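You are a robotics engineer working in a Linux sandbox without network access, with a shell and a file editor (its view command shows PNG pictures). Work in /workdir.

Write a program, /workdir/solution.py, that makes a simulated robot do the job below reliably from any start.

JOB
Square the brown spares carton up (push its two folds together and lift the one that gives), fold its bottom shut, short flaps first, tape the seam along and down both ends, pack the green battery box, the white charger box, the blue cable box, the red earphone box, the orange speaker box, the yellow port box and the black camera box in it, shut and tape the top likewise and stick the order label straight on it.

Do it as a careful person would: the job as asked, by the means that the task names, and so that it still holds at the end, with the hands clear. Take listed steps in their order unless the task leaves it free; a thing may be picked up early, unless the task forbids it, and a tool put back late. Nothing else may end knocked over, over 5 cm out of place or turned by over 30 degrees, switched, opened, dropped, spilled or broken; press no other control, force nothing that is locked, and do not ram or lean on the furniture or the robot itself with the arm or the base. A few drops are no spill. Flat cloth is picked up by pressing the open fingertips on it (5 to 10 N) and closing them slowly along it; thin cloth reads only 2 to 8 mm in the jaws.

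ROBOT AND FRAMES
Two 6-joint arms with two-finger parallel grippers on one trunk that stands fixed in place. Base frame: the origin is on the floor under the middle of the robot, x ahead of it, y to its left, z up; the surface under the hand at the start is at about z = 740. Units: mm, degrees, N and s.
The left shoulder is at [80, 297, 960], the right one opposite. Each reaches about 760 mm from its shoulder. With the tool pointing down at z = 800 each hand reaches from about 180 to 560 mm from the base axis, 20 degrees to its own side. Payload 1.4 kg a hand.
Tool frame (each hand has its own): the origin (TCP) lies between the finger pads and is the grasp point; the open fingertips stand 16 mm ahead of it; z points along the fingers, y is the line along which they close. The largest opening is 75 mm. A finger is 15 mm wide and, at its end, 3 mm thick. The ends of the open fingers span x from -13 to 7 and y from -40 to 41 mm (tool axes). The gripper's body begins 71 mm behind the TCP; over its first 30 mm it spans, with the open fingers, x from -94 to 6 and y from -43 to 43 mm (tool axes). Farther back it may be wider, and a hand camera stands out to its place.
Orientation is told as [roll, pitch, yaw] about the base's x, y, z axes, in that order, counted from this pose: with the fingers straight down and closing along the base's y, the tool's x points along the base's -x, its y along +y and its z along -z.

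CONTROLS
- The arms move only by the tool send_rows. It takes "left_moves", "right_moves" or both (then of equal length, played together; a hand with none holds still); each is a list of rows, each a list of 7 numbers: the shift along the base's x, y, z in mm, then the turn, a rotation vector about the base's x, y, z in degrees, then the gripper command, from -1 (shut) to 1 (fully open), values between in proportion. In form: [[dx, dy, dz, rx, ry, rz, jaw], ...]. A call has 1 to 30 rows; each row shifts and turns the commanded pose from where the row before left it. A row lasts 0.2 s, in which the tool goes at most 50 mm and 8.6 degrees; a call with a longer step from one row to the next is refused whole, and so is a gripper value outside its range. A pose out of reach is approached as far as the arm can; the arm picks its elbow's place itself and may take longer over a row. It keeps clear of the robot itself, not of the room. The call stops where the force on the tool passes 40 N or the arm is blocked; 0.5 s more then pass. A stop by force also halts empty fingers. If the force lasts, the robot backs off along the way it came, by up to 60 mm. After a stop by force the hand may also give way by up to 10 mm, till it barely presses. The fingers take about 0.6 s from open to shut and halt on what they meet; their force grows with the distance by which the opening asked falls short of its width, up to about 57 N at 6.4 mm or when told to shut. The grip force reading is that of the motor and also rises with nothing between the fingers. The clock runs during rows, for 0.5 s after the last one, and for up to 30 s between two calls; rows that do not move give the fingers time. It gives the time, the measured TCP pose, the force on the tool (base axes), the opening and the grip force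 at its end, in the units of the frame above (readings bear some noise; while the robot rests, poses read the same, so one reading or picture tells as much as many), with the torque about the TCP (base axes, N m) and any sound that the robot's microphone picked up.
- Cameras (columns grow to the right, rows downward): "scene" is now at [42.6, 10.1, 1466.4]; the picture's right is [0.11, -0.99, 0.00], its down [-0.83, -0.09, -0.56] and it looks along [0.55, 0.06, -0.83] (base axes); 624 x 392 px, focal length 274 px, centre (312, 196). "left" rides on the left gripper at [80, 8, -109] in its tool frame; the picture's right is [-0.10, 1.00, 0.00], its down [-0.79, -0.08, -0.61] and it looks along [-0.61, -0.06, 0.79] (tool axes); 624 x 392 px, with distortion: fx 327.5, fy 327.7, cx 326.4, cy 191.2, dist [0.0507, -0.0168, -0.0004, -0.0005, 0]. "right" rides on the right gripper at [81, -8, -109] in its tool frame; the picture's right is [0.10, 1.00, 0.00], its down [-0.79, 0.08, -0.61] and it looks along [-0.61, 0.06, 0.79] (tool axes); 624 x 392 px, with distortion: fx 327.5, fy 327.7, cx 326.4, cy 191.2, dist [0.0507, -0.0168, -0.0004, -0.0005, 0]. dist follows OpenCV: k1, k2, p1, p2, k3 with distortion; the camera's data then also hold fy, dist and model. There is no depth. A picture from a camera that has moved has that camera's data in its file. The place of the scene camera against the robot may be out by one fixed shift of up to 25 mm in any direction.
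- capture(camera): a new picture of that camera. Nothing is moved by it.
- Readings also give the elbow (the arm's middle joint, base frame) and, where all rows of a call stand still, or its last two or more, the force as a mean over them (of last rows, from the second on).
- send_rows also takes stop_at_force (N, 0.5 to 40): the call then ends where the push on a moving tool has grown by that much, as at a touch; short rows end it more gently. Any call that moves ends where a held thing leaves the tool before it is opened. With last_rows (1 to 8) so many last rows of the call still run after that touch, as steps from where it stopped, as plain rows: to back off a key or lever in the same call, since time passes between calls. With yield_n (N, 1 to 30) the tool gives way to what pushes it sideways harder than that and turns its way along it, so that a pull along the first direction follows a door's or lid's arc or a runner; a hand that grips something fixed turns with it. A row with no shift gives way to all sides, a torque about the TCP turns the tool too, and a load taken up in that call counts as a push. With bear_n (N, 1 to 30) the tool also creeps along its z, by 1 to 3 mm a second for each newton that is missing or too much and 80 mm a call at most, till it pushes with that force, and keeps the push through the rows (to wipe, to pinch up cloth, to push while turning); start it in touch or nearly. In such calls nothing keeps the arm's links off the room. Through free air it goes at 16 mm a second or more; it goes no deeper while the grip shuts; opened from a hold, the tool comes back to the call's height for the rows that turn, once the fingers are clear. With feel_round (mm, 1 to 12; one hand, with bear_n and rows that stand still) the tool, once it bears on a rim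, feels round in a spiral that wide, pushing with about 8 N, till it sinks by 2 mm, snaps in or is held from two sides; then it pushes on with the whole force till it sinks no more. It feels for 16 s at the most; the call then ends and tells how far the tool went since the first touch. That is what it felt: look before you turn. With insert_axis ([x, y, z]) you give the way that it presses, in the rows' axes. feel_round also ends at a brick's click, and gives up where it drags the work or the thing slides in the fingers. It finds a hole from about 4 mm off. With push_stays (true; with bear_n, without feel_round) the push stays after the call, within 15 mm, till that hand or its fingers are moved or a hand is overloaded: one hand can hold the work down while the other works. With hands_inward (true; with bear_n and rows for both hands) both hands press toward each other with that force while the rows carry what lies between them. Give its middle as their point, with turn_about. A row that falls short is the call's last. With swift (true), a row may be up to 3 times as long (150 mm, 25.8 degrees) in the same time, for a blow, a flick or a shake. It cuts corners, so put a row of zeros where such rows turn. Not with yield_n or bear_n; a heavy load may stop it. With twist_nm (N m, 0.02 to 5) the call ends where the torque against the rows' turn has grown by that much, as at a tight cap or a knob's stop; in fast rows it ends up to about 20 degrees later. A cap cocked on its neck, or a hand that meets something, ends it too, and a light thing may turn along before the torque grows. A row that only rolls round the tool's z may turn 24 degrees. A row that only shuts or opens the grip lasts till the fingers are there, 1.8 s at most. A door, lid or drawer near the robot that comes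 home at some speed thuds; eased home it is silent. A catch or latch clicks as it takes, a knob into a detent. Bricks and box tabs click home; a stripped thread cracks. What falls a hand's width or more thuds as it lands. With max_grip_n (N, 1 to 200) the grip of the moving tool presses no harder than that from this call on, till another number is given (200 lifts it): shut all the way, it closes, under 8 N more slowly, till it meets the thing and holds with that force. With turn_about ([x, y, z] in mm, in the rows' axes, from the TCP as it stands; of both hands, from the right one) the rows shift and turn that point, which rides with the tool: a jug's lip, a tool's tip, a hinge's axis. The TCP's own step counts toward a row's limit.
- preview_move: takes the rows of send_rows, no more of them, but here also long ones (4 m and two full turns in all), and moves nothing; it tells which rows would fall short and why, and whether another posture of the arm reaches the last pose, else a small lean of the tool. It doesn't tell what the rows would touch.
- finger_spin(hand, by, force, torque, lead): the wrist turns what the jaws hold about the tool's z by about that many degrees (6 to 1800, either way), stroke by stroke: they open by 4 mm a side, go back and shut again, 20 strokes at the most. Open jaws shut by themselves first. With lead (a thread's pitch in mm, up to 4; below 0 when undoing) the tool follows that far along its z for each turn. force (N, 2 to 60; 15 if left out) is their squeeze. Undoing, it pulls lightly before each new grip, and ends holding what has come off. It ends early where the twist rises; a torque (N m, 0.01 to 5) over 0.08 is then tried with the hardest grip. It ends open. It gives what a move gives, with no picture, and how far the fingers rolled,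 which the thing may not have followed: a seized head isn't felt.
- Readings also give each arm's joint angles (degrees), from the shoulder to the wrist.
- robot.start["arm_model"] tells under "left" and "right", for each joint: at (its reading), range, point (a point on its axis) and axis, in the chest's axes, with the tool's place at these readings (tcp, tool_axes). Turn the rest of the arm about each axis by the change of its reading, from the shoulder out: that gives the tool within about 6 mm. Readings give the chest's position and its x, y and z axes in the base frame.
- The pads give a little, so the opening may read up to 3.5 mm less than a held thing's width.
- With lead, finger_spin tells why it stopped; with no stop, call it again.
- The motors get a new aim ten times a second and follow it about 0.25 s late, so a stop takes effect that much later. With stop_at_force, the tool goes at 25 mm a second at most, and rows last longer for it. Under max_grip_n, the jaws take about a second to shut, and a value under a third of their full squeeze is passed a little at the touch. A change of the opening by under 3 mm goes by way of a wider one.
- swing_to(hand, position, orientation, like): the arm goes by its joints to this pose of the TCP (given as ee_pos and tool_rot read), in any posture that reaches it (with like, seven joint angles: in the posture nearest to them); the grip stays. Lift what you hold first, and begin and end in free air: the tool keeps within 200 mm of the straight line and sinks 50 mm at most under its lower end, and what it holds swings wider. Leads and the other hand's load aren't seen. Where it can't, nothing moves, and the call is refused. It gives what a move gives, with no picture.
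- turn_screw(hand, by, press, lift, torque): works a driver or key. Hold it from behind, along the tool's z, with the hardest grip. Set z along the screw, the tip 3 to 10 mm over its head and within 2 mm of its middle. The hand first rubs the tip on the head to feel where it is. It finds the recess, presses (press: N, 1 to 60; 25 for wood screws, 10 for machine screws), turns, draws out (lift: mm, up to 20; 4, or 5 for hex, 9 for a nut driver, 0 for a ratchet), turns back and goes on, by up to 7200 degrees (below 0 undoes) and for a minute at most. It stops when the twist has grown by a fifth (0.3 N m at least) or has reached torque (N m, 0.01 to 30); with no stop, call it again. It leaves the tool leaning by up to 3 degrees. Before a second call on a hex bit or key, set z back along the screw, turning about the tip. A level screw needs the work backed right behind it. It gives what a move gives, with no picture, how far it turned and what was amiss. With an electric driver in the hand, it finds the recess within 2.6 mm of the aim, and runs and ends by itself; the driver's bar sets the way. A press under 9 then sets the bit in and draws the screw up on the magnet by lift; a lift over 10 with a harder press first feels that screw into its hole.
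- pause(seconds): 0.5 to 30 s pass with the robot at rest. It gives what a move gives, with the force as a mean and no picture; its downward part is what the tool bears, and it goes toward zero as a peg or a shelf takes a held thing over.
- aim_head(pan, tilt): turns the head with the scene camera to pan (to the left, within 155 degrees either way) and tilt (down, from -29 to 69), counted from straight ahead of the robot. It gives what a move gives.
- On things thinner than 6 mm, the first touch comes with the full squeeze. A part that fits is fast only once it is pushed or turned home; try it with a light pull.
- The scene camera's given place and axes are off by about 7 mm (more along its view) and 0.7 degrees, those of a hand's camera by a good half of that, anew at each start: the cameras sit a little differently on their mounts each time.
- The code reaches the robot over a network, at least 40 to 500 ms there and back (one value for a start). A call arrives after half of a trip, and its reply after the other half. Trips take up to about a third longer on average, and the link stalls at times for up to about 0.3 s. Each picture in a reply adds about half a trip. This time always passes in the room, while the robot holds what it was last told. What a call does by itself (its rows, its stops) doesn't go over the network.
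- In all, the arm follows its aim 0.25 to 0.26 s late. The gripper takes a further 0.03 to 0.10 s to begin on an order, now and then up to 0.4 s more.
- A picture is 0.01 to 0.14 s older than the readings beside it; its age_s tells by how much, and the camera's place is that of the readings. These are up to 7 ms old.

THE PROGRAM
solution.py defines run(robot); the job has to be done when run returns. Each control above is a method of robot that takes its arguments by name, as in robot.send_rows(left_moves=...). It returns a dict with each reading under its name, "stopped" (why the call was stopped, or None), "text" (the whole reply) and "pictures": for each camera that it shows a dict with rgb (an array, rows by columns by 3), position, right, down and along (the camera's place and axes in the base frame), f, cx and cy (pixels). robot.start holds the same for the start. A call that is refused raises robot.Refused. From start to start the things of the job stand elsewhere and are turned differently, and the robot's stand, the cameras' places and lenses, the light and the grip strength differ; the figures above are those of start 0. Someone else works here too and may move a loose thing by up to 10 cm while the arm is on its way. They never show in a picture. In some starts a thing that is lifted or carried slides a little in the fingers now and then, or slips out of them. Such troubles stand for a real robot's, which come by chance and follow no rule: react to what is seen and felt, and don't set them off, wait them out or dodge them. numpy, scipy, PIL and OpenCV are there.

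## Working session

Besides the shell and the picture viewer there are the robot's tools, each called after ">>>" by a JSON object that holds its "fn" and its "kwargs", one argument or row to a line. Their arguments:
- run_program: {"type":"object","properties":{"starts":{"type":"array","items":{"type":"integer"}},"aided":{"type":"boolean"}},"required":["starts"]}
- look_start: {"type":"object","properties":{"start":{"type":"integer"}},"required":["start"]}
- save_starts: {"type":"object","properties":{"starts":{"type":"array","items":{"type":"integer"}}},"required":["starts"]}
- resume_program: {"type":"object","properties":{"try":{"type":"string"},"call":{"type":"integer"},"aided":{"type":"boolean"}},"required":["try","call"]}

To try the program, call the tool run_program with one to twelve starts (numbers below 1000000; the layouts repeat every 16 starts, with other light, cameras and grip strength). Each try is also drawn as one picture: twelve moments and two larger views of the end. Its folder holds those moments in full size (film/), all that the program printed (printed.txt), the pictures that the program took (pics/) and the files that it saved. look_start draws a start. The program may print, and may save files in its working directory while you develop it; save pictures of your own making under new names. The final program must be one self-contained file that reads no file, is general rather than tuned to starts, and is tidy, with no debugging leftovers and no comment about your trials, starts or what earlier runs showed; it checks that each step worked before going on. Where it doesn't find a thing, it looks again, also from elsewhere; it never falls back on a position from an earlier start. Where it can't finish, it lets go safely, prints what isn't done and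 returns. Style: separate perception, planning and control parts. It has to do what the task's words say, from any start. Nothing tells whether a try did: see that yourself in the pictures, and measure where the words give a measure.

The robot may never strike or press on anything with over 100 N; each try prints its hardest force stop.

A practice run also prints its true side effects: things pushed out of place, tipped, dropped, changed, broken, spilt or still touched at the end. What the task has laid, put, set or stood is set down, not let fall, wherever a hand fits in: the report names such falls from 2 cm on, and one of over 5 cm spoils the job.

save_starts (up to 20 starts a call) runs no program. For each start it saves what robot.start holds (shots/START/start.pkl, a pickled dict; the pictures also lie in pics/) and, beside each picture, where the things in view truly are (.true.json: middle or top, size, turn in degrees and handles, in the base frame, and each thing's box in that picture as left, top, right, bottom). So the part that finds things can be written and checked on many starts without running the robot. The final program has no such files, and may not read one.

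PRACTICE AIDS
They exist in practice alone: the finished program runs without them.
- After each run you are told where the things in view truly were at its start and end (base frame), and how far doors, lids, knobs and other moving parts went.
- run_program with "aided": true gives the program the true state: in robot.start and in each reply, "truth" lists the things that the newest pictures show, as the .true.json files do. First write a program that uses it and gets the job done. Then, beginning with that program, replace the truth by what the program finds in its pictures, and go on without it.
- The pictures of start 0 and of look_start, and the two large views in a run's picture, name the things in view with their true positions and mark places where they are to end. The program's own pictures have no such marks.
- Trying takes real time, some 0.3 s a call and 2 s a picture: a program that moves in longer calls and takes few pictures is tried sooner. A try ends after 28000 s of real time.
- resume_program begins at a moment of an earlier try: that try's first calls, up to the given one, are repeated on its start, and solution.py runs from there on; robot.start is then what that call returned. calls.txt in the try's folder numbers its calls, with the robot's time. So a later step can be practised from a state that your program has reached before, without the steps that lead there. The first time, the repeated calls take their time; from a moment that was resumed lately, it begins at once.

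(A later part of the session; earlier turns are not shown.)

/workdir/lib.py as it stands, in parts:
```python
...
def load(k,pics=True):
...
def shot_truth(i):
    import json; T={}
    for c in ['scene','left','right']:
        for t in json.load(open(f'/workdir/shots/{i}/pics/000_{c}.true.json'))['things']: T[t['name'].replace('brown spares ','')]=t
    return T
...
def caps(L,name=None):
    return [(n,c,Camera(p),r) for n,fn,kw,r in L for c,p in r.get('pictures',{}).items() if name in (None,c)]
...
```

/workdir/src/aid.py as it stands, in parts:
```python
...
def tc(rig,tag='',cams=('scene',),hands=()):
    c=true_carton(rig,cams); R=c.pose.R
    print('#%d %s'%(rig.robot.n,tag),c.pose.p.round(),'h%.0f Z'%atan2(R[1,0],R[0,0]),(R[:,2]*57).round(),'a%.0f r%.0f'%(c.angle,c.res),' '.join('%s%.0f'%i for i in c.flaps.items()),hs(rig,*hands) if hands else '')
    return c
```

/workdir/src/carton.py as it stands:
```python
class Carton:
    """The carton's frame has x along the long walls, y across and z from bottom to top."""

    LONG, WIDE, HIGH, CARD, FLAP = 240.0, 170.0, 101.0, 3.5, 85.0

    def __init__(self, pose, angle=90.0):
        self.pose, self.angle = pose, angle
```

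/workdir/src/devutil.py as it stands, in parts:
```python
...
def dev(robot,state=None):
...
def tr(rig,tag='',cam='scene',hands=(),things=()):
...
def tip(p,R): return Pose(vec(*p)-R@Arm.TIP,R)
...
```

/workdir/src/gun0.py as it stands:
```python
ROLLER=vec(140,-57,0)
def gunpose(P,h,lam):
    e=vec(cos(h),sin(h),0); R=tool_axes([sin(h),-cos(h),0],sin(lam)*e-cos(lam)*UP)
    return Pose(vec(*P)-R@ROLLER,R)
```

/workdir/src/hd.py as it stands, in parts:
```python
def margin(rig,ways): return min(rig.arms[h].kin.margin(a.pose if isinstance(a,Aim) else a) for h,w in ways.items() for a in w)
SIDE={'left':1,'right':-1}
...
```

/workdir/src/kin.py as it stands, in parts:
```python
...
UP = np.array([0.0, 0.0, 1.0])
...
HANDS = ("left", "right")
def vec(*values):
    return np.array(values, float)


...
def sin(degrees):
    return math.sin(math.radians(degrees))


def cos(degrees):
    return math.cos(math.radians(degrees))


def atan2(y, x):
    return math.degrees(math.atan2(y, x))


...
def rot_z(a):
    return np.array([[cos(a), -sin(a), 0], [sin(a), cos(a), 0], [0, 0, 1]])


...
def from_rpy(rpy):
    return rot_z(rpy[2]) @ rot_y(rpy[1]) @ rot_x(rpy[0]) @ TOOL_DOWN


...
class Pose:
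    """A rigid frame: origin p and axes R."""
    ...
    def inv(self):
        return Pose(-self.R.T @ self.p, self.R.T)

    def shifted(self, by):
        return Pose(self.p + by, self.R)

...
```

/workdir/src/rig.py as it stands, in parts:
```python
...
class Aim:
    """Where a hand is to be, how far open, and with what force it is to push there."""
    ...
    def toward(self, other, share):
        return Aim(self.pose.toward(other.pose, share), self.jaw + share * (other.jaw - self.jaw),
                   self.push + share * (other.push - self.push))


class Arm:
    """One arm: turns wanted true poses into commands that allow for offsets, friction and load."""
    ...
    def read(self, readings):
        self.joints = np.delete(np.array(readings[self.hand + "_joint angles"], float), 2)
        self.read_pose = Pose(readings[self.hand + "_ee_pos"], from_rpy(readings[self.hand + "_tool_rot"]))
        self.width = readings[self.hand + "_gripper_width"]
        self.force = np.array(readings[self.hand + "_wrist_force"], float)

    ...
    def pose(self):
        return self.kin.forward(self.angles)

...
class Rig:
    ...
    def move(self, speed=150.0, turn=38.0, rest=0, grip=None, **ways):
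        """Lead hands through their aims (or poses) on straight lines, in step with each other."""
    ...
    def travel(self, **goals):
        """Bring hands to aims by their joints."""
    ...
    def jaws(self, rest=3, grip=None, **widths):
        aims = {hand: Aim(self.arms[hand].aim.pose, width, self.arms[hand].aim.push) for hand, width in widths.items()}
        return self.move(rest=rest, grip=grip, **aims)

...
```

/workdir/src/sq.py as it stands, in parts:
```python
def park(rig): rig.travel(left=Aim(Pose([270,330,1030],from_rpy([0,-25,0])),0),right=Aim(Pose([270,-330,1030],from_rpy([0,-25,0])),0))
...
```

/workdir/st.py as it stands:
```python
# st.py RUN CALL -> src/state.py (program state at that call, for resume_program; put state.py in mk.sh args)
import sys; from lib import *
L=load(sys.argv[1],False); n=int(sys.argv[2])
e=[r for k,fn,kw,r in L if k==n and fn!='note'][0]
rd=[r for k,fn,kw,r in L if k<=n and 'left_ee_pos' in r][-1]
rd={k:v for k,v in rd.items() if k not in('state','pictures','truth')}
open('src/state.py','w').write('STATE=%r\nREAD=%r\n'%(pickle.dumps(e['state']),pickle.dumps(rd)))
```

```bash
cd /workdir && cat lib.py v.py a4.py src/e9.py; cat a3.py
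```

```text
import pickle, glob, cv2, numpy as np
np.set_printoptions(precision=1,suppress=True,linewidth=200)
def rundir(k):
    k=str(k).split('_')
    return sorted(glob.glob(f'/workdir/runs/{int(k[0]):03d}_'+('start'+k[1] if len(k)>1 else '*')))[0]
def load(k,pics=True):
    out=[]
    with open(rundir(k)+'/log.pkl','rb') as f:
        while True:
            try: e=pickle.load(f)
            except Exception: break
            if pics:
                for p in e[3].get('pictures',{}).values(): p['rgb']=cv2.imdecode(p['rgb'],1)
            out.append(e)
    return out
for _f in ('kin','cam'): exec(open(f'/workdir/src/{_f}.py').read())
def ortho(cam,z=740,x=(100,1000),y=(-750,600),res=1.0,grid=100):
    X,Y=np.meshgrid(np.arange(x[1],x[0],-res),np.arange(y[1],y[0],-res),indexing='ij')
    im=cam.sample(np.stack([X,Y,np.full_like(X,z)],-1)).copy()
    if grid:
        o=im.copy()
        for gx in range(int(np.ceil(x[0]/grid))*grid,int(x[1]),grid):
            r=int((x[1]-gx)/res); cv2.line(o,(0,r),(im.shape[1],r),(0,255,255),1); cv2.putText(im,str(gx),(2,r-2),0,0.4,(255,255,0),1)
        for gy in range(int(np.ceil(y[0]/grid))*grid,int(y[1]),grid):
            c=int((y[1]-gy)/res); cv2.line(o,(c,0),(c,im.shape[0]),(0,255,255),1); cv2.putText(im,str(gy),(c+2,12),0,0.4,(255,255,0),1)
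        im=cv2.addWeighted(im,0.8,o,0.2,0)
    return im
def save(name,im): cv2.imwrite('/workdir/pics/'+name+'.png',np.ascontiguousarray(im[...,::-1]) if im.ndim==3 else im)
def tile(ims,cols):
    h=max(i.shape[0] for i in ims);w=max(i.shape[1] for i in ims);rows=(len(ims)+cols-1)//cols
    M=np.zeros((rows*h,cols*w,3),np.uint8)
    for k,i in enumerate(ims):
        if i.ndim==2:i=np.dstack([i]*3)
        M[k//cols*h:k//cols*h+i.shape[0],k%cols*w:k%cols*w+i.shape[1]]=i
    return M
def shot(i): return pickle.load(open(f'/workdir/shots/{i}/start.pkl','rb'))
def shot_truth(i):
    import json; T={}
    for c in ['scene','left','right']:
        for t in json.load(open(f'/workdir/shots/{i}/pics/000_{c}.true.json'))['things']: T[t['name'].replace('brown spares ','')]=t
    return T
def truth(r): return {t['name'].replace('brown spares ',''):t for t in r.get('truth') or []}
def caps(L,name=None):
    return [(n,c,Camera(p),r) for n,fn,kw,r in L for c,p in r.get('pictures',{}).items() if name in (None,c)]
def planeview(cam,F,u,v,res=0.5,grid=20):
    """ortho picture of the xy plane of frame F; x to the right, y up"""
    U,V=np.meshgrid(np.arange(u[0],u[1],res),np.arange(v[1],v[0],-res))
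    im=cam.sample(F(np.stack([U,V,0*U],-1))); im=(255*(im/255.)**0.6).astype(np.uint8); o=im.copy()
    for g in range(int(np.ceil(u[0]/grid))*grid,int(u[1]),grid):
        c=int((g-u[0])/res); cv2.line(o,(c,0),(c,9999),(0,255,255),1); cv2.putText(im,str(g),(c+1,12),0,0.35,(255,255,0),1)
    for g in range(int(np.ceil(v[0]/grid))*grid,int(v[1]),grid):
        r=int((v[1]-g)/res); cv2.line(o,(0,r),(9999,r),(0,255,255),1); cv2.putText(im,str(g),(2,r-2),0,0.35,(255,255,0),1)
    return cv2.addWeighted(im,0.75,o,0.25,0)
def truepose(r,h):
    a=r['state']['arms'][h]; return Kinematics(h).forward(a['joints']+a['offset'])
def truecam(cam,r,h):
    a=r['state']['arms'][h]; return cam.placed(truepose(r,h)@Kinematics(h).forward(a['joints']).inv()@cam.pose)
# usage: v.py run cols scale items...   item: callno | callno:crop(x0,y0,x1,y1) | all | scene | hands ; scene pictures are cropped by default
import sys; from lib import *
C=caps(load(sys.argv[1])); cols=int(sys.argv[2]); sc=float(sys.argv[3]); ims=[]; scrop=(130,40,530,300)
for it in sys.argv[4:]:
    if it.startswith('c='): scrop=tuple(map(int,it[2:].split(','))); continue
    k,*cr=it.split(':')
    if '-' in k: a,b=map(int,k.split('-')); sel=[c for c in C if a<=c[0]<=b]
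    else: sel=[c for c in C if c[0]>0 and (k=='all' or c[1]==k or (k=='hands' and c[1]!='scene')) or str(c[0])==k]
    for n,c,cam,r in sel:
        im=cam.rgb; box=tuple(map(int,cr[0].split(','))) if cr else scrop if c=='scene' else None
        if box: im=im[box[1]:box[3],box[0]:box[2]]
        f=sc*min(624/im.shape[1],392/im.shape[0]); im=cv2.resize(im,None,fx=f,fy=f,interpolation=cv2.INTER_CUBIC if f>1 else cv2.INTER_AREA)
        im=(255*(im/255.)**0.75).astype(np.uint8)
        cv2.putText(im,f'{n} {c}',(3,14),0,0.5,(255,255,0),1); ims.append(im)
save('o',tile(ims,cols)); print([(c[0],c[1][0]) for c in C] if not ims else len(ims))
from lib import *
exec(open('src/gun0.py').read())
k=Kinematics('right')
def score(cx,cy,h,top,al):
    grasp=Pose([-55,-18,-4],from_rpy([0,-al,0])); e=vec(cos(h),sin(h),0); c=vec(cx,cy,top); ms=[]
    for s,z,l in ((136,-55,22),(136,0,25),(120,12,30),(0,12,35),(-125,12,40),(-136,-20,45),(-136,-75,50),(-140,-75,30)):
        P=gunpose(c+s*e+[0,0,z],h,l)@grasp; m=k.margin(P); q=k.inverse(P)
        if q is not None:
            pts=k.chain(q)[0]; m=min(m,(np.hypot(*(pts[4]-pts[0])[:2])-80)/4)
        ms.append(m)
    return min(ms),int(np.argmin(ms))
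for top in (930,848):
  for cx in (400,460,520):
    print('top',top,'cx',cx)
    for cy in (60,0,-60,-120,-180):
        print('  cy',cy,' '.join('h%d:%3d(%d)'%(h,*score(cx,cy,h,top,32)) for h in (-10,0,10,20,30,45,60)))
def run(robot):
    robot,rig=dev(robot); setoff(rig,*OFF[8]); R=rig.right
    rig.travel(left=Pose([250,400,1000],from_rpy([0,-10,0])),right=Pose([250,-400,1000],from_rpy([0,-20,0])))
    G=Pose([399,-308,769],rot_z(5))
    grasp=Pose([-52,-18,-3],from_rpy([0,-32,0]))
    g=G@grasp
    RL=rot_z(-115)@from_rpy([0,-35,0])
    rig.travel(right=Aim(g.shifted([0,0,70]),45))
    rig.move(right=g,speed=60,rest=2)
    rig.jaws(right=0,rest=4); grasp=G.inv()@R.pose; print(grasp.p)
    R.weight_at=grasp.inv()([15,-10,-4]); R.push_at=grasp.inv()(ROLLER)
    R.weight=4.1
    def st(tag,cam='left'):
        T={t['name']:t for t in robot.capture(camera=cam)['truth']}.get('red tape gun',{})
        M=R.pose@grasp.inv()
        print(robot.n,tag,'roller',M(ROLLER),'lean %.1f'%atan2(M.R[0,0],-M.R[2,0]),'F',R.push(),'true-model',T and T['centre']-M.p,T and T['handles'][0]-M([-94,-17,0]))
    def go(x,z,lam,f=(0,0,0),**k): rig.move(right=Aim(gunpose([x,Y,z],0,lam)@grasp,0,f),**dict(dict(speed=40,turn=15,rest=1),**k))
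    rig.move(right=g.shifted([0,0,160]),speed=80)
    rig.travel(right=gunpose([490,-130,860],0,30)@grasp)
    Y=-130
    go(490,780,40); go(490,768,40,(0,0,-8)); go(490,770,40,(0,0,-14)); go(420,770,40,(0,0,-14)); st('','scene'); go(420,766,40); go(400,820,40); st('','scene')
    Y=133
    go(420,820,30,speed=150); go(420,766,30); go(420,768,30,(0,0,-10)); go(360,768,30,(0,0,-10)); st('','scene'); go(360,766,30); go(340,820,30); st('','scene')
    go(360,766,30); go(360,768,30,(0,0,-10));go(430,768,30,(0,0,-10)); st('','scene'); go(430,766,30); go(440,820,30); st('','scene')
    Y=-200; go(400,850,30,speed=150); st('','scene')
from lib import *
import sys
np.set_printoptions(precision=2)
def chroma(rgb):
    f=cv2.GaussianBlur(rgb.astype(np.float32),(0,0),0.7)+4
    return np.log(f[...,0]/f[...,2]),np.log(f.mean(-1))
def zt(y): return 753.7 if y<35 else 753.7-(y-35)/170*6
def model(g):
    Hb,Hl,yl,yr,cb,cl,sl=vec(136,132,204,-204,50.5,47,36)+g
    return [((-Hb,-200),(-Hb,30),1),((-Hl,40),(-Hl,200),2),((Hb,30),(Hb,-200),1),((Hl,200),(Hl,40),2),((-130,yl),(130,yl),1),((130,yr),(-130,yr),1),
 ((-cb,-200),(-cb,30),0),((cb,-200),(cb,30),0),((-cl,40),(-cl,200),0),((cl,40),(cl,200),0),((-130,sl),(-55,sl),0),((130,sl),(55,sl),0)]
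def pts(g,F):
    P=[];D=[];K=[]
    for (a,b,k),(a0,b0,_) in zip(model(g),model(g*0)):
        t=np.linspace(0.03,0.97,int(np.hypot(a0[0]-b0[0],a0[1]-b0[1])/12))[:,None];A=vec(*a,zt(a[1]));B=vec(*b,zt(b[1]))
        P.append(A+(B-A)*t);D.append(unit(B-A)+0*t);K+=[k]*len(t)
    return F(np.vstack(P)),np.vstack(D)@F.R.T,np.array(K)
for run in sys.argv[1:]:
  L=load(run); T=truth(L[0][3]); c=T['carton']
  d=vec(*T['carton left wall']['pivot'])-T['carton back wall']['pivot']; yaw=atan2(d[1],d[0])-90
  F0=Pose((vec(*c['centre'])+T['carton back wall']['centre'])/2*[1,1,0],rot_z(yaw))
  for h in HANDS:
    k=Kinematics(h);V=[];last=None;dq=np.zeros(6)
    for n,fn,kw,r in L:
        if h+'_ee_pos' in r:last=r
        if fn=='note' and kw['h']==h: dq=kw['q']-kw['qc']
        if h in r.get('pictures',{}):
            cam=Camera(r['pictures'][h]);q=np.delete(last[h+'_joint angles'],2);ch,lum=chroma(cam.rgb)
            dark=np.zeros(ch.shape,np.uint8)
            cv2.fillPoly(dark,[np.int32([(238,128),(55,300),(90,392),(560,392),(565,295),(410,140),(392,150),(395,325),(325,320),(320,280),(235,275),(250,135)])],1)
            if h=='left': dark=cv2.dilate(cv2.morphologyEx((lum<np.log(60)).astype(np.uint8),cv2.MORPH_OPEN,np.ones((7,7))),np.ones((11,11)))
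            V.append(dict(cam=cam,q=q,ch=ch,lum=lum,dark=dark.astype(np.float32),dq=np.clip(dq,-.5,.5)*2,m=k.forward(q).inv()@cam.pose))
    if len(V)<6: continue
    M=Pose(np.mean([v['m'].p for v in V],0),Rotation.from_matrix([v['m'].R for v in V]).mean().as_matrix())
    for v in V:
        p,a,t=k.chain(v['q']); mass=[(1.2,(p[1]+p[2])/2,1),(1.0,(p[2]+p[3])/2,2),(.5,p[3],3),(.4,p[4],4),(.6,p[4]+t.R[:,2]*70,5)]
        v['g']=np.array([sum(m*np.cross(c_-p[j],-UP)@a[j]/100 for m,c_,l in mass if l>=j) for j in range(6)])
    def campose(x,v): return k.forward(v['q']+x[:6]+x[12:18]*v['g']+x[18:24]*v['dq'])@Pose(M.p+x[6:9],from_rotvec(x[9:12])@M.R)
    for mode in (0,1):
      sig=np.r_[[3]*6,[3]*3,[.3]*3,[1 if mode else 1e-4]*6,[.5 if mode else 1e-4]*6,[3]*7,.4,.4,.1]
      x=np.zeros(len(sig))
      FF=lambda x:F0@Pose([x[31],x[32],0],rot_z(x[33]))
      for W in (40,25,15,8,5,4):
        P,D,K=pts(x[24:31],FF(x));obs=[]
        for v in V:
            cm=v['cam'].placed(campose(x,v));u=cm.project(P);d=cm.project(P+D)-u;d/=np.linalg.norm(d,axis=1)[:,None];nn=np.c_[d[:,1],-d[:,0]]
            s=np.arange(-W,W+.1,.25); px=(u[:,None]+nn[:,None]*s[None,:,None]).astype(np.float32)
            def S(im,o): return cv2.remap(im,px[...,0]+np.float32(o*nn[:,:1]),px[...,1]+np.float32(o*nn[:,1:]),1,borderValue=np.nan)
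            ch,lum=v['ch'],v['lum']
            out=np.cross(UP,D); far=((P-cm.pose.p)*out).sum(1)>0
            sc=np.where(K[:,None]>0,S(ch,-1.5)-S(ch,1.5),np.minimum(S(lum,-3),S(lum,3))-S(lum,0))
            sc=np.where((S(v['dark'],0)<.1)&np.isfinite(sc)&(S(ch,-3)>0.35),sc,-1)
            kk=sc.argmax(1); ok=(sc.max(1)>np.where(K>0,.12,.03))&((K>0)|(W<20))&((K==0)|(far&(K==1))|(W>10))
            obs.append((ok,nn[ok],px[np.arange(len(kk)),kk][ok]))
        def f(x):
            P=pts(x[24:31],FF(x))[0]
            return np.concatenate([((v['cam'].placed(campose(x,v)).project(P[o[0]])-o[2])*o[1]).sum(1) for v,o in zip(V,obs)])
        for it in range(3):
            r=f(x);J=np.array([(f(x+e*sig*1e-3)-r)*1e3 for e in np.eye(len(x))]).T;w=1/(1+(r/max(W/6,.7))**2)/max(W/6,.7)**2/4
            x=x+sig*np.linalg.solve(J.T@(J*w[:,None])+np.eye(len(x)),-J.T@(w*r)-x/sig)
      r=f(x);print(run,h,'n',len(r),'med %.2f'%np.median(np.abs(r)),'off',x[:6],'mount',x[6:12],'geo',x[24:31])
      if mode: print('     flex',x[12:18],'lash',x[18:24],'g',np.mean([v['g'] for v in V],0),'M',M.p)
```

View /workdir/start0/pics/000_scene.png

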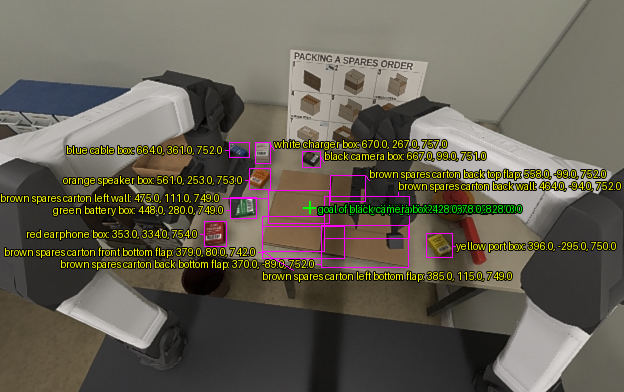

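```bash
cd /workdir && ls runs pics && cat runs/022_start8/printed.txt | tail -32 && cat runs/022_start8/calls.txt | tail -20
```

```text
pics:
all0.png
all1.png
m1.png
m2.png
m3.png
o.png

runs:
003_start0
004_start0
005_start0
005_start1
005_start8
006_start8
007_start8
008_start8
009_start8
010_start8
011_start8
012_start8
013_start8
014_start8
015_start8
016_start8
017_start8
018_start8
019_start8
020_start8
021_start8
022_start8
#34 end [427.  20. 877.] h90 Z [  0.   0. -57.] a89 r1 lb-0 rb0 lt0 rt0 L err[-0.8  2.4  0.2] [ 0.2 -0.4  0. ] F[-0.3 -7.6  0.1] w0.0 R err[ 1.  -0.5 -0.7] [-0.6 -0.7  0.2] F[-0.1  6.7  1.3] w0.1
#39  [427.  20. 876.] h91 Z [ -0.  -0. -57.] a89 r0 fb1 lb-0 rb0 
shorts 24.692611869505924
#42 s90 [428.  20. 876.] h90 Z [  0.  -0. -57.] a89 r0 bb0 fb1 lb87 rb88 L err[-0.9 13.5  2.1] [2.8 0.1 1.9] F[ 0.6 -2.4 -5.1] w0.0 R err[  0.4 -12.8   2.4] [-2.6 -0.3 -1.6] F[ 0.4  2.2 -4.9] w0.1
#44 stop [428.  20. 876.] h90 Z [  0.   0. -57.] a89 r1 bb0 fb1 lb146 lt0 L err[-1.6  0.9 -1.6] [ 0.5  0.1 -0.3] F[-0.1  2.6 -1. ] w0.0 R err[-1.8 -0.9  1.4] [-0.3  0.4  0.2] F[ 0.8 -2.  -2.8] w0.1
#47 shorts done [428.  20. 876.] h90 Z [ -0.   0. -57.] a89 r1 fb1 lb78 rb78 lt0 
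shift -90.0 -5
#52 pinched [428.  19. 876.] h91 Z [ -0.   0. -57.] a89 r1 fb1 lb78 rb78 lt0 L err[-2.2  1.1 -4.4] [0.9 0.5 0.1] F[ 0.  -6.5  1.6] w0.0 R err[-0.2 -0.8  0.5] [-0.7 -0.2 -0.2] F[-0.1  6.9  0.6] w0.1
#54 mid [422.  17. 884.] h108 Z [ -1.   1. -57.] a88 r1 fb0 lb78 rb78 lt0 L err[-5.4 -2.6  0.8] [-0.8  0.8 -0.9] F[ 2.7 -6.4 -0. ] w0.0 R err[ 4.8 -1.4  0.8] [-0.7 -1.5 -0.3] F[-2.7  6.7  1. ] w0.1
Traceback (most recent call last):
  File "solution.py", line 552, in run
    shift(rig,upframe(c),123.5,(0,15),(400,20),65); park(rig); c=tc(rig)
    ~~~~~^^^^^^^^^^^^^^^^^^^^^^^^^^^^^^^^^^^^^^^^^
  File "solution.py", line 529, in shift
    print('shift',m,p); pinch(rig,frames,[p]*len(frames),half,at)
                        ~~~~~^^^^^^^^^^^^^^^^^^^^^^^^^^^^^^^^^^^^
  File "solution.py", line 507, in pinch
    rig.move(**{h:w[n:] for h,w in ways.items()},speed=80,turn=20); tc(rig,'end',hands=HANDS)
    ~~~~~~~~^^^^^^^^^^^^^^^^^^^^^^^^^^^^^^^^^^^^^^^^^^^^^^^^^^^^^^
  File "solution.py", line 318, in move
    return self.play({hand: track + track[-1:] * rest for hand, track in tracks.items()}, **options)
           ~~~~~~~~~^^^^^^^^^^^^^^^^^^^^^^^^^^^^^^^^^^^^^^^^^^^^^^^^^^^^^^^^^^^^^^^^^^^^^^^^^^^^^^^^
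  File "solution.py", line 287, in play
    steps = [self.arms[hand].rows_to(aim) for hand, aim in zip(tracks, aims)]
             ~~~~~~~~~~~~~~~~~~~~~~~^^^^^
  File "solution.py", line 258, in rows_to
    raise Failed(f"the {self.hand} hand cannot reach {np.round(aim.pose.p)} {q}")
<run_path>.Failed: the right hand cannot reach [478. -99. 910.] None
35 76.8 s send_rows
36 77.9 s send_rows
37 79.1 s send_rows
38 83.0 s send_rows
39 83.2 s capture
40 87.0 s send_rows
41 90.7 s send_rows
42 90.9 s capture
43 93.1 s send_rows
44 93.3 s capture
45 96.1 s send_rows
46 99.6 s send_rows
47 99.8 s capture
48 103.0 s send_rows
49 104.4 s send_rows
50 105.7 s send_rows
51 106.8 s send_rows
52 107.0 s capture
53 109.2 s send_rows
54 109.4 s capture
```

```bash
cd /workdir && python3 v.py 22 2 1 47 54; cp pics/o.png pics/m1.png; for r in 11 12 13 14 15 16; do echo $r; python3 v.py $r 1 1 xx 2>&1 | tail -1 | cut -c1-300; done; python3 -c "
from lib import *
for r in range(6,23):
    print(r,[(c[0],c[1][0]) for c in caps(load(r)) if c[1]!='scene' and c[0]>0])
print([(c[0],c[1][0]) for c in caps(load(3))]);print([(c[0],c[1][0]) for c in caps(load(4))])
T=shot_truth(8)
for n,t in T.items():
    if 'carton ' not in n or 'inside' in n or 'left top' in n: print(t)
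"
```

```text
2
11
ValueError: max() iterable argument is empty
12
ValueError: max() iterable argument is empty
13
ValueError: max() iterable argument is empty
14
ValueError: max() iterable argument is empty
15
ValueError: max() iterable argument is empty
16
ValueError: max() iterable argument is empty
6 [(6, 'l'), (7, 'r'), (10, 'l'), (11, 'r'), (20, 'r')]
7 [(15, 'l'), (16, 'r')]
8 [(28, 'l'), (29, 'r')]
9 [(22, 'r')]Traceback (most recent call last):
  File "<string>", line 4, in <module>
    print(r,[(c[0],c[1][0]) for c in caps(load(r)) if c[1]!='scene' and c[0]>0])
                                          ~~~~^^^
  File "/workdir/lib.py", line 8, in load
    with open(rundir(k)+'/log.pkl','rb') as f:
         ~~~~^^^^^^^^^^^^^^^^^^^^^^^^^^^
FileNotFoundError: [Errno 2] No such file or directory: '/workdir/runs/010_start8/log.pkl'
```

```bash
cd /workdir && timeout 100 python3 -c "
from lib import *
for r in [3,4]+list(range(11,23)):
    try: print(r,[(c[0],c[1][0]) for c in caps(load(r)) if c[1]!='scene' and c[0]>0])
    except Exception as e: print(r,'-')
T=shot_truth(8)
for n,t in T.items():
    if 'carton ' not in n or 'inside' in n or 'left top' in n: print(t)
"
```

```text
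3 -
4 [(5, 'r'), (7, 'r'), (9, 'r'), (11, 'r'), (13, 'r'), (15, 'r'), (17, 'r'), (19, 'r'), (21, 'r'), (23, 'r'), (25, 'r'), (27, 'r'), (29, 'r'), (31, 'r'), (34, 'r'), (36, 'r'), (38, 'r'), (39, 'r'), (42, 'r'), (44, 'r')]
11 [(4, 'r'), (6, 'r'), (8, 'r'), (10, 'r'), (12, 'r'), (14, 'r'), (17, 'l'), (19, 'l'), (21, 'l'), (23, 'l')]
12 [(8, 'l'), (10, 'l'), (12, 'l'), (15, 'l'), (18, 'l'), (20, 'l'), (22, 'l'), (24, 'l'), (26, 'l'), (29, 'l'), (31, 'l'), (33, 'l')]
13 [(16, 'l'), (18, 'l'), (21, 'l'), (23, 'l'), (25, 'l'), (27, 'l'), (29, 'l'), (31, 'l'), (33, 'l')]
14 []
15 [(3, 'l'), (5, 'l'), (7, 'l'), (11, 'r'), (15, 'r'), (19, 'r')]
16 []
17 []
18 []
19 []
20 []
21 []
22 []
{'name': 'brown spares carton', 'centre': [387.0, 98.0, 742.0], 'size': [240.0, 101.0, 4.0], 'yaw': -89.0, 'tilt': 0, 'foot_top_z': [740.0, 743.0]}
{'name': 'green battery box', 'centre': [584.0, 106.0, 749.0], 'size': [54.0, 72.0, 18.0], 'yaw': -150.0, 'tilt': 0, 'foot_top_z': [740.0, 758.0], 'box': [347, 252, 403, 292]}
{'name': 'brown spares carton inside', 'top': [342.0, 97.0, 828.0], 'size': [228.0, 158.0], 'yaw': -89.0}
{'name': 'white charger box', 'centre': [265.0, 300.0, 757.0], 'size': [46.0, 62.0, 34.0], 'yaw': -74.0, 'tilt': 0, 'foot_top_z': [740.0, 774.0], 'box': [612, 53, 656, 133]}
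{'name': 'blue cable box', 'centre': [436.0, 268.0, 752.0], 'size': [40.0, 76.0, 24.0], 'yaw': -98.0, 'tilt': 0, 'foot_top_z': [740.0, 764.0], 'box': [493, 184, 569, 246]}
{'name': 'red earphone box', 'centre': [364.0, 380.0, 754.0], 'size': [52.0, 58.0, 28.0], 'yaw': -163.0, 'tilt': 0, 'foot_top_z': [740.0, 768.0], 'box': [614, 158, 655, 211]}
{'name': 'orange speaker box', 'centre': [585.0, 222.0, 753.0], 'size': [44.0, 56.0, 26.0], 'yaw': 178.0, 'tilt': 0, 'foot_top_z': [740.0, 766.0]}
{'name': 'yellow port box', 'centre': [310.0, -267.0, 750.0], 'size': [42.0, 52.0, 20.0], 'yaw': -60.0, 'tilt': 0, 'foot_top_z': [740.0, 760.0], 'box': [-5, 2, 84, 85]}
{'name': 'black camera box', 'centre': [575.0, 364.0, 751.0], 'size': [38.0, 48.0, 22.0], 'yaw': 25.0, 'tilt': 0, 'foot_top_z': [740.0, 762.0], 'box': [524, 272, 562, 299]}
{'name': 'order label', 'centre': [651.0, -319.0, 815.0], 'size': [76.0, 114.0, 0.0], 'yaw': -134.0, 'tilt': 0, 'foot_top_z': [814.0, 816.0], 'box': [13, 286, 91, 339]}
```

View /workdir/pics/m1.png

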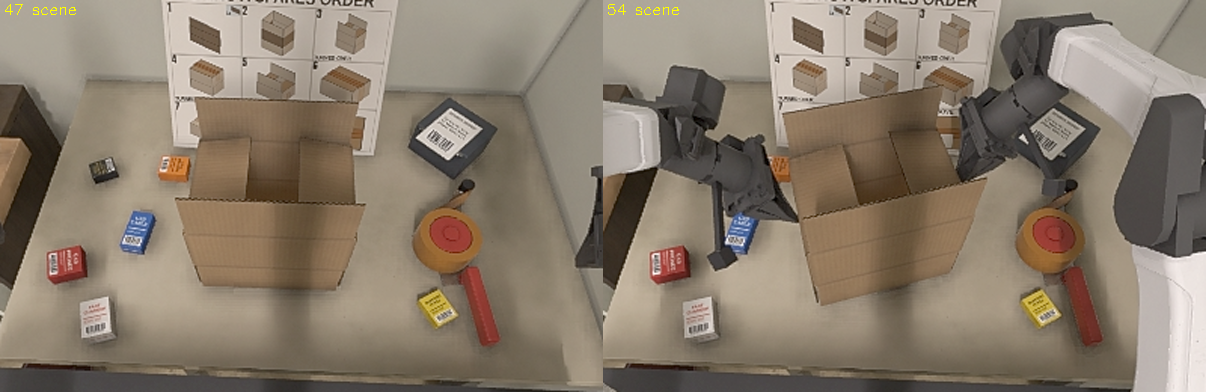

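```bash
cd /workdir && python3 v.py 11 3 0.8 4 6 8 10 12 14 17 19 21; cp pics/o.png pics/m1.png; python3 v.py 12 3 0.8 8 10 12 15 18 20 22 24 26
```

```text
9
9
```

View /workdir/pics/m1.png

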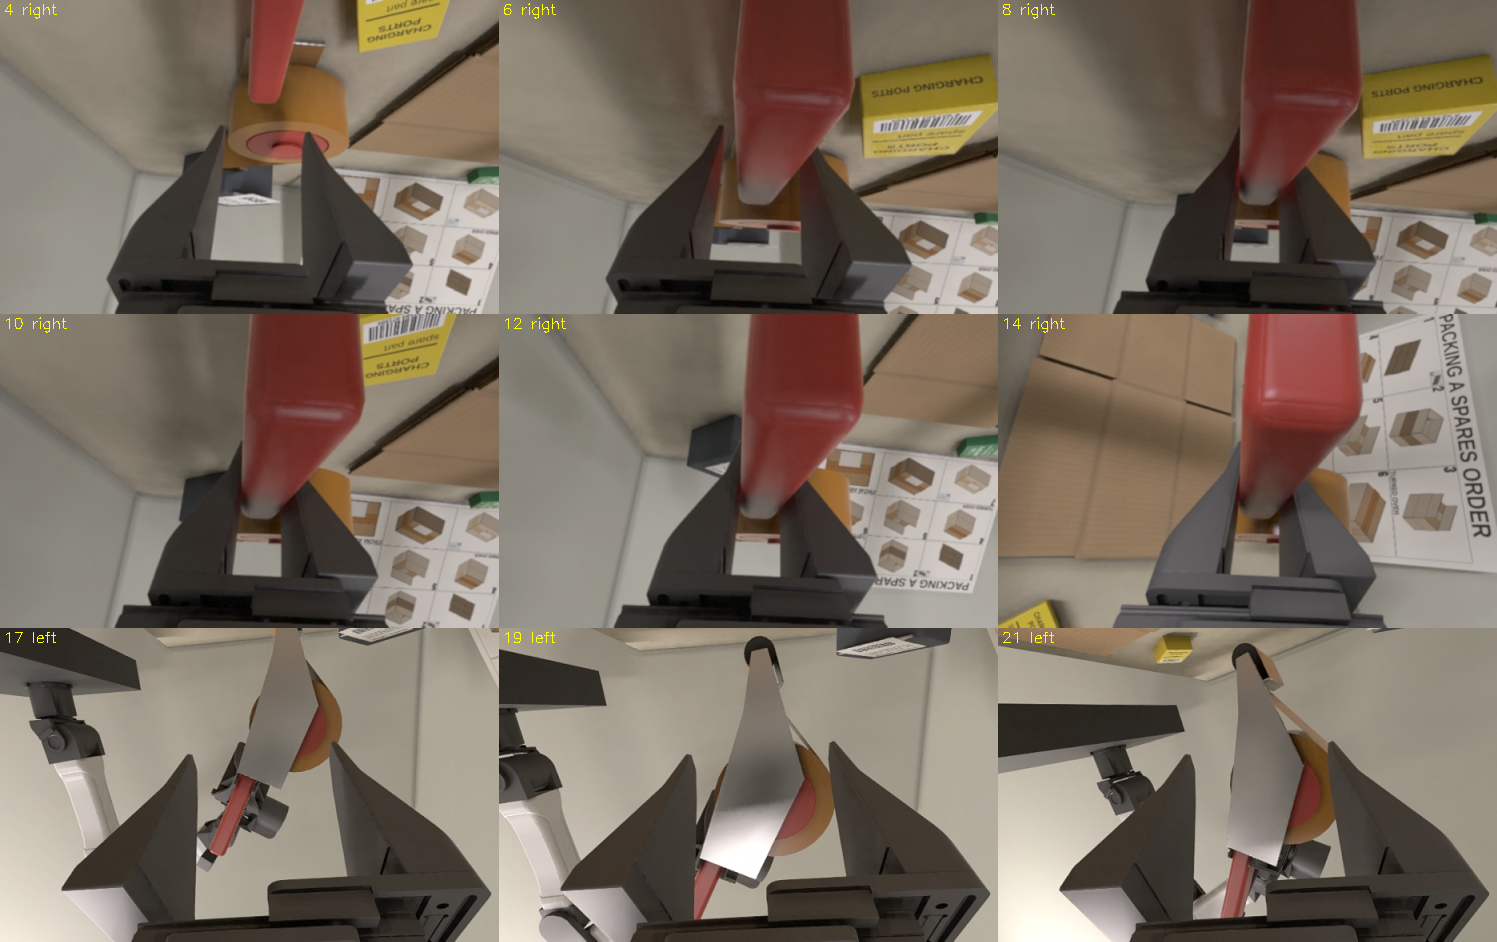

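View /workdir/pics/o.png

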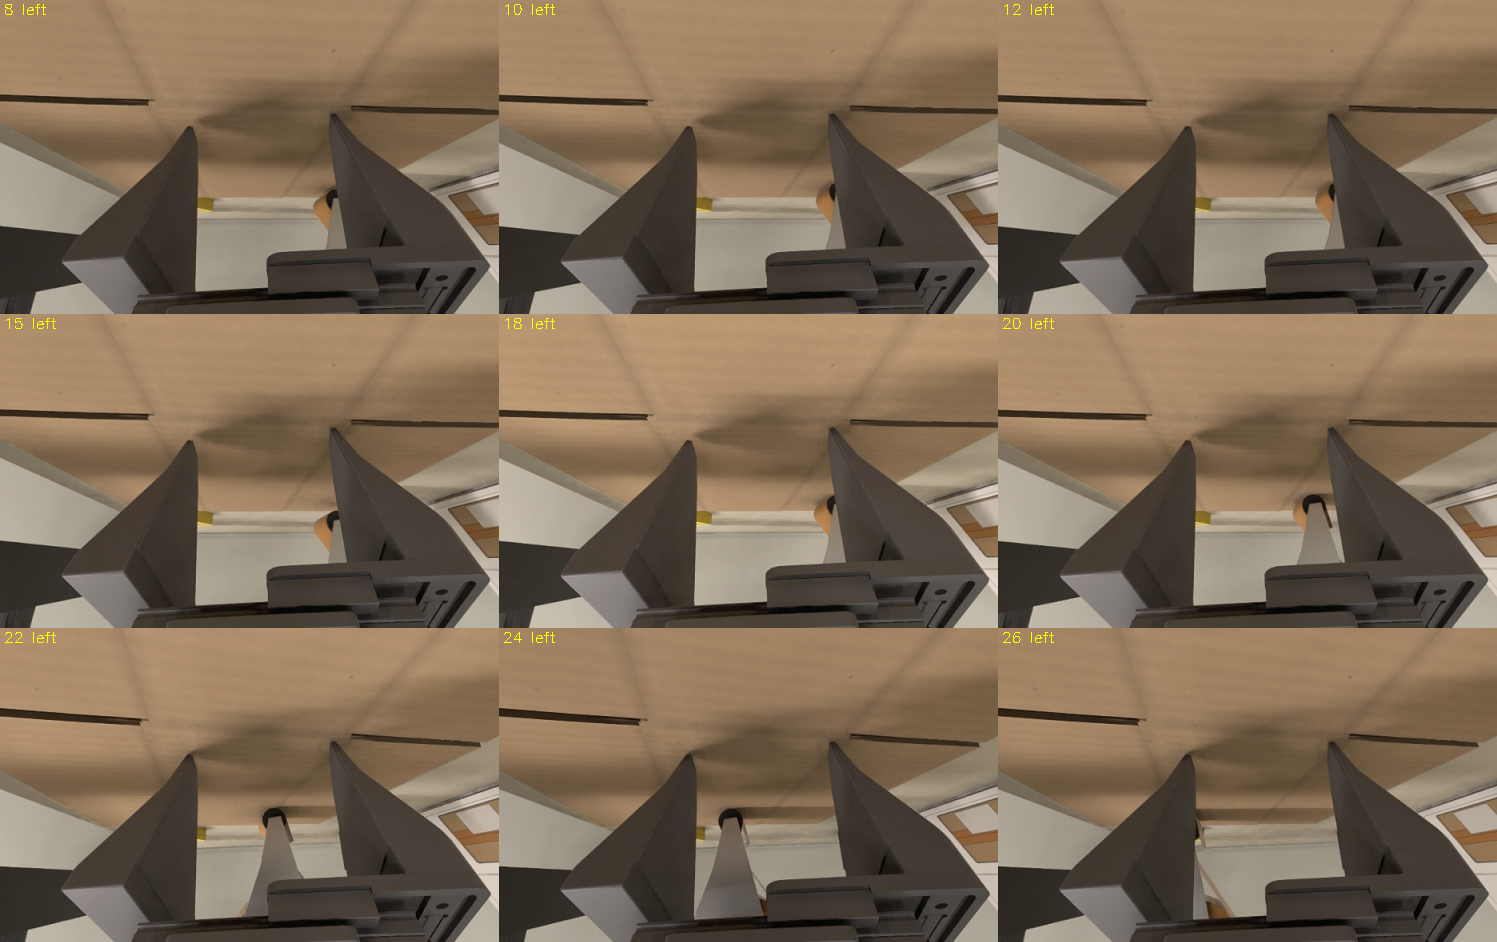

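```bash
cd /workdir && cat > src/t1.py <<'EOF'
def best(rig,hand,options,tag=''):
    m,k,w=max(((margin(rig,{hand:w}),k,w) for k,w in options),key=lambda e:e[0]); print('  best',tag,round(m),k); return w
def seamframe(c):
    e=c.pose.R[:,0]*np.sign(c.pose.R[:,0]@[1,-1,0]); return Pose(c.pose.p,rot_z(atan2(e[1],e[0])))
def drag(rig,c,goal,h):
    S=seamframe(c); G=Pose([*goal,S.p[2]],rot_z(h))
    def way(n,p):
        g=Pose([0,n*86.7,135.5-12],from_rpy([0,p,0]))
        return [(S@g).shifted(UP*45)]+[S.toward(G,t)@g for t in np.linspace(0,1,5)]+[(G@g).shifted(UP*45)]
    w=best(rig,'left',[((n,p),way(n,p)) for n in(-1,1) for p in range(-40,1,10)],'drag')
    rig.move(left=Aim(rig.left.aim.pose.shifted(UP*40),50)); rig.travel(left=Aim(w[0],50)); rig.move(left=w[1],speed=80); rig.jaws(left=0); tc(rig,'gripped',hands=['left'])
    rig.move(left=w[2:-1],speed=60,turn=20,rest=1); tc(rig,'dragged',hands=['left']); rig.jaws(left=50); rig.move(left=w[-1])
    rig.move(left=Pose([300,250,1070],from_rpy([0,-25,0])))
DIRECT=Pose([-52,-18,-3],from_rpy([0,-32,0])); TURNED=Pose([-48,-18,-3],from_rpy([0,-20,0])@rot_z(180))
def hold_gun(arm,grasp):
    arm.weight_at=grasp.inv()([15,-10,-4]); arm.push_at=grasp.inv()(ROLLER); arm.weight=4.1
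def free_gun(arm): arm.weight=0; arm.push_at=Arm.TIP
def turn_gun(rig,G,G2):
    R=rig.right; g=G@DIRECT
    print('turn',margin(rig,{'right':[G2@DIRECT]}),margin(rig,{'right':[G2@TURNED,(G2@TURNED).shifted(UP*90)]}))
    rig.travel(right=Aim(g.shifted([0,0,70]),45)); rig.move(right=g,speed=60,rest=2); rig.jaws(right=0,rest=4)
    hold_gun(R,DIRECT); rig.move(right=[g.shifted(UP*60),(G2@DIRECT).shifted(UP*60),(G2@DIRECT).shifted(UP*12)],speed=100); rig.move(right=G2@DIRECT,speed=25)
    free_gun(R); rig.jaws(right=0,rest=1); rig.jaws(right=50); rig.move(right=(G2@DIRECT).shifted(UP*90))
def longs(rig,S):
    def A(hand,th,f,off,s,R,jaw=0,r=63):
        k=SIDE[hand]; m=vec(0,k*cos(th),sin(th)); t=vec(-3,-jaw/2,16)
        return Aim(Pose(S(vec(s,k*(85-r*sin(th)),50.5+r*cos(th))+m*off)-S.R@R@t,S.R@R),jaw,-f*S.R@m)
    steps=[(0,0,50),(0,0,20),(20,1,12),(40,2,9),(65,3,6),(90,4,4)]
    wl=best(rig,'left',[(p,[A('left',*t,-60,from_rpy([-np.interp(t[0],[40,90],[25,5]),p,0]),50,70) for t in steps]) for p in(-40,-35)],'longL')
    wr=best(rig,'right',[((p,r),[A('right',*t,50,from_rpy([r,p,0])) for t in steps]) for p in range(-30,1,10) for r in (30,40)],'longR')
    rig.travel(left=wl[0],right=wr[0]); rig.move(right=wr[1:4],speed=60); tc(rig,'r40',hands=HANDS); rig.move(right=wr[4:],speed=60); tc(rig,'r90',hands=HANDS)
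    rig.move(left=wl[1:],speed=60); tc(rig,'l90',hands=HANDS)
    st=tip(S([-60,0,54]),S.R@from_rpy([0,-40,0]))
    rig.move(left=[Aim(tip(S([-60,40,55]),S.R@from_rpy([8,-40,0])).shifted(UP*3),50,-UP*3),Aim(tip(S([-60,0,55]),S.R@from_rpy([8,-40,0])).shifted(UP*3),50,-UP*3-S.R[:,1]*1.5),Aim(st,50,-UP*8)],speed=40,rest=2); tc(rig,'straddle',hands=HANDS)
    rig.move(right=wr[-1].pose.shifted(S.R@[0,-40,50])); rig.travel(right=Pose([330,-330,1000],from_rpy([0,-25,0])))
    return tc(rig,'held',hands=['left'])
EOF
cat > src/e13.py <<'EOF'
def run(robot):
    robot,rig=dev(robot)
    c=tc(rig); drag(rig,c,(400,10),-25); park(rig); c=tc(rig)
    turn_gun(rig,Pose([399,-308,769],rot_z(5)),Pose([440,-330,769],rot_z(80))); park(rig); tr(rig,things=['gun'])
    longs(rig,seamframe(c))
EOF
python3 st.py 22 47 && bash mk.sh state.py carton.py aid.py sq.py hd.py gun0.py t1.py e13.py
```

```text
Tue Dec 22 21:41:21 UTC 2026
```

>>> {"fn": "resume_program", "kwargs": {
  "try": "022_start8",
  "call": 47,
  "aided": true
}}

```text
start 8: the program ran to its end; ended at 166 s after 35 calls; force stops 1, the hardest at 42 N; side effects: none; picture: runs/023_start8/film.png
truly, at the start (base frame, mm): brown spares carton middle [387.0, 98.0, 742.0], turned -89.0 degrees; green battery box middle [584.0, 106.0, 749.0], turned -150.0 degrees; brown spares carton inside top [342.0, 97.0, 828.0], turned -89.0 degrees; white charger box middle [265.0, 300.0, 757.0], turned -74.0 degrees; blue cable box middle [436.0, 268.0, 752.0], turned -98.0 degrees; red earphone box middle [364.0, 380.0, 754.0], turned -163.0 degrees; orange speaker box middle [585.0, 222.0, 753.0], turned 178.0 degrees; yellow port box middle [310.0, -267.0, 750.0], turned -60.0 degrees; black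 camera box middle [575.0, 364.0, 751.0], turned 25.0 degrees; order label middle [651.0, -319.0, 815.0], turned -134.0 degrees; brown spares carton back bottom flap middle [295.0, -73.0, 752.0], turned to 0.0 degrees (shut 90.0, open 0.0); brown spares carton front bottom flap middle [293.0, 96.0, 742.0], turned to 0.0 degrees (shut 90.0, open 0.0); brown spares carton back wall middle [389.0, -72.0, 752.0], turned to 178.0 degrees (shut 90.0, open 0.0); brown spares carton left bottom flap middle [296.0, 132.0, 749.0], turned to 0.0 degrees (shut 90.0, open 0.0); brown spares carton left wall middle [386.0, 133.0, 749.0], turned to 2.0 degrees (shut 90.0, open 0.0); brown spares carton back top flap middle [482.0, -71.0, 752.0], turned to 0.0 degrees (shut 90.0, open 0.0)
truly, at the end (base frame, mm): brown spares carton middle [410.0, -172.0, 876.0], turned 10.0 degrees; green battery box middle [584.0, 106.0, 749.0], turned -150.0 degrees; brown spares carton inside top [395.0, -87.0, 921.0], turned 10.0 degrees; white charger box middle [265.0, 300.0, 757.0], turned -74.0 degrees; blue cable box middle [436.0, 268.0, 752.0], turned -98.0 degrees; red earphone box middle [364.0, 380.0, 754.0], turned -163.0 degrees; orange speaker box middle [585.0, 222.0, 753.0], turned 178.0 degrees; yellow port box middle [310.0, -267.0, 750.0], turned -60.0 degrees; black camera box middle [575.0, 364.0, 751.0], turned 25.0 degrees; order label middle [651.0, -319.0, 815.0], turned -134.0 degrees; brown spares carton back wall middle [385.0, 0.0, 876.0], turned to 91.8 degrees (shut 90.0, open 0.0); brown spares carton back bottom flap middle [385.0, -2.0, 970.0], turned to 1.5 degrees (shut 90.0, open 0.0); brown spares carton back top flap middle [384.0, 1.0, 783.0], turned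 to -1.1 degrees (shut 90.0, open 0.0); brown spares carton left bottom flap middle [319.0, -101.0, 932.0], turned to 78.0 degrees (shut 90.0, open 0.0); brown spares carton left wall middle [277.0, -107.0, 876.0], turned to 88.2 degrees (shut 90.0, open 0.0); brown spares carton left top flap middle [276.0, -107.0, 786.0], turned to -1.3 degrees (shut 90.0, open 0.0)
truly, parts that move: brown spares carton back bottom flap turns from 90 (shut) to 0 (open) degrees: 0 at the start, 0 to 14.2 on the way, 1.5 at the end; brown spares carton front bottom flap turns from 90 (shut) to 0 (open) degrees: 0 at the start, -0.5 to 13.9 on the way, 1.4 at the end; brown spares carton back wall turns from 90 (shut) to 0 (open) degrees: 178 at the start, 45 to 178 on the way, 91.8 at the end; brown spares carton left bottom flap turns from 90 (shut) to 0 (open) degrees: 0 at the start, 0 to 145.9 on the way, 78 at the end; brown spares carton left wall turns from 90 (shut) to 0 (open) degrees: 2 at the start, 2 to 135 on the way, 88.2 at the end; brown spares carton back top flap turns from 90 (shut) to 0 (open) degrees: 0 at the start, -1.1 to 0 on the way, -1.1 at the end; brown spares carton left top flap turns from 90 (shut) to 0 (open) degrees: 0 at the start, -1.3 to 0.5 on the way, -1.3 at the end; brown spares carton front top flap turns from 90 (shut) to 0 (open) degrees: 0 at the start, -1.1 to 17.8 on the way, 17.8 at the end
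#1  [428.  20. 876.] h90 Z [ -0.   0. -57.] a89 r1 fb1 lb78 rb78 lt0 
  best drag 28 (-1, -40)
#6 gripped [425.  19. 876.] h90 Z [  0.  -0. -57.] a89 r1 bb0 fb-0 lb78 rb78 L err[-2.1 -3.  -0.6] [ 0.  -0.2 -0.8] F[0.1 1.4 1.8] w2.5
#8 dragged [396.  13. 877.] h155 Z [  0.   0. -57.] a88 r1 bb0 fb-0 lb78 ft1 L err[-3.5  3.3 -0.9] [ 0.8  0.5 -0.6] F[ 0.6 -0.4 -0.4] w2.5
#13  [396.  14. 876.] h155 Z [  0.  -0. -57.] a88 r0 bb0 fb-0 lb78 
turn 16.860105459881268 28.271321380962775
#23 144s  ([356.0, -63.0, 876.0], -25.0, 90) bbf=0 Fbf=0 lbf=77 bw=92 lw=87 | L err[-1.6 -1.   0.5] [-0.1 -0.5 -0.4] F[ 0.1  0.2 -0.4] w0.3 R err[-3.3 -0.4  3. ] [-0.5 -0.5  1. ] F[ 1.1  0.1 -2.5] w0.0
     {'name': 'red tape gun', 'centre': [442.0, -323.0, 769.0], 'size': [307.0, 125.0, 58.0], 'yaw': 80.0, 'tilt': 0, 'foot_top_z': [740.0, 798.0], 'handles': [[443.0, -418.0, 769.0]]}
  best longL 45 -40
  best longR 56 (-30, 30)
#26 r40 [408.  47. 876.] h160 Z [  0.   0. -57.] a88 r0 bb0 fb1 lb78 rb78 L err[-1.7  0.1 -2.7] [ 0.4  0.1 -0.2] F[-0.5  0.7  1.4] w49.9 R err[-2.1  1.1 -2.9] [ 0.1  0.1 -0.2] F[-0.2  0.3 -0. ] w0.0
#28 r90 [413.  59. 876.] h160 Z [ -0.  -0. -57.] a88 r0 bb1 fb2 lb78 rb78 ft-1 L err[-0.8  0.1 -2. ] [ 0.5 -0.2 -0.3] F[-0.5  0.7  1.3] w49.9 R err[-20.  -14.6 -26.9] [-4.2  5.4 -0.1] F[0.1 0.  0.1] w0.0
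   #29 !! stopped in row 15 (left hand): the force on the tool passed its limit at 42 N (the readings are from after the stop); the commanded pose is now the measured one
#30 l90 [411.  23. 875.] h162 Z [  0.   1. -57.] a90 r1 bb12 fb5 lb78 rb78 ft14 L err[0. 0. 0.] [0. 0. 0.] F[ 0.5 -0.1 -0.6] w50.2 R err[-20.9 -60.4 -34. ] [-12.8   7.2  -4.5] F[ 1.4  7.9 -3.1] w0.0
#32 straddle [408.  -7. 874.] h167 Z [  0.   1. -57.] a90 r1 bb14 fb12 lb79 rb80 ft18 L err[45.2 65.2 59.2] [ 10.3 -14.3  11.3] F[  1.4 -13.1 -19.8] w47.3 R err[ -21.  -100.4  -34.5] [-20.3   7.9  -8.5] F[ 0.9 13.8 -2.9] w0.0
#35 held [397. -86. 876.] h-170 Z [  0.   0. -57.] a88 r1 bb2 lb78 bt-1 lt-1 L err[-26.7   6.1 -31.5] [ 1.5  8.8 -4. ] F[-1.   4.   3.1] w49.7
```

```bash
cd /workdir && python3 - <<'EOF'
s=open('src/t1.py').read()
s=s.replace("""rig.move(right=wr[1:4],speed=60); tc(rig,'r40',hands=HANDS); rig.move(right=wr[4:],speed=60); tc(rig,'r90',hands=HANDS)
    rig.move(left=wl[1:],speed=60); tc(rig,'l90',hands=HANDS)""","""rig.move(left=wl[1:3],right=wr[1:3],speed=60); tc(rig,'20',hands=HANDS); rig.move(left=wl[3],right=wr[3],speed=60); c=tc(rig,'40',hands=HANDS)
    assert c.flaps['bb']>20
    rig.move(left=wl[4:],right=wr[4:],speed=60); c=tc(rig,'l90',hands=HANDS); assert c.flaps['bb']>70""")
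open('src/t1.py','w').write(s)
EOF
cat > src/e13.py <<'EOF'
def run(robot):
    robot,rig=dev(robot)
    c=tc(rig)
    longs(rig,seamframe(c))
EOF
head -3 runs/023_start8/calls.txt; tail -14 runs/023_start8/calls.txt; python3 st.py 23 23 && bash mk.sh state.py carton.py aid.py sq.py hd.py gun0.py t1.py e13.py
```

```text
1 3.3 s send_rows
2 5.0 s send_rows
3 6.3 s send_rows
69 143.6 s send_rows
70 143.8 s capture
71 146.8 s send_rows
72 149.4 s send_rows
73 149.6 s capture
74 151.6 s send_rows
75 151.7 s capture
76 155.7 s send_rows
77 155.8 s capture
78 161.0 s send_rows
79 161.2 s capture
80 162.6 s send_rows
81 165.7 s send_rows
82 165.9 s capture
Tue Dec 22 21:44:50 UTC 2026
```

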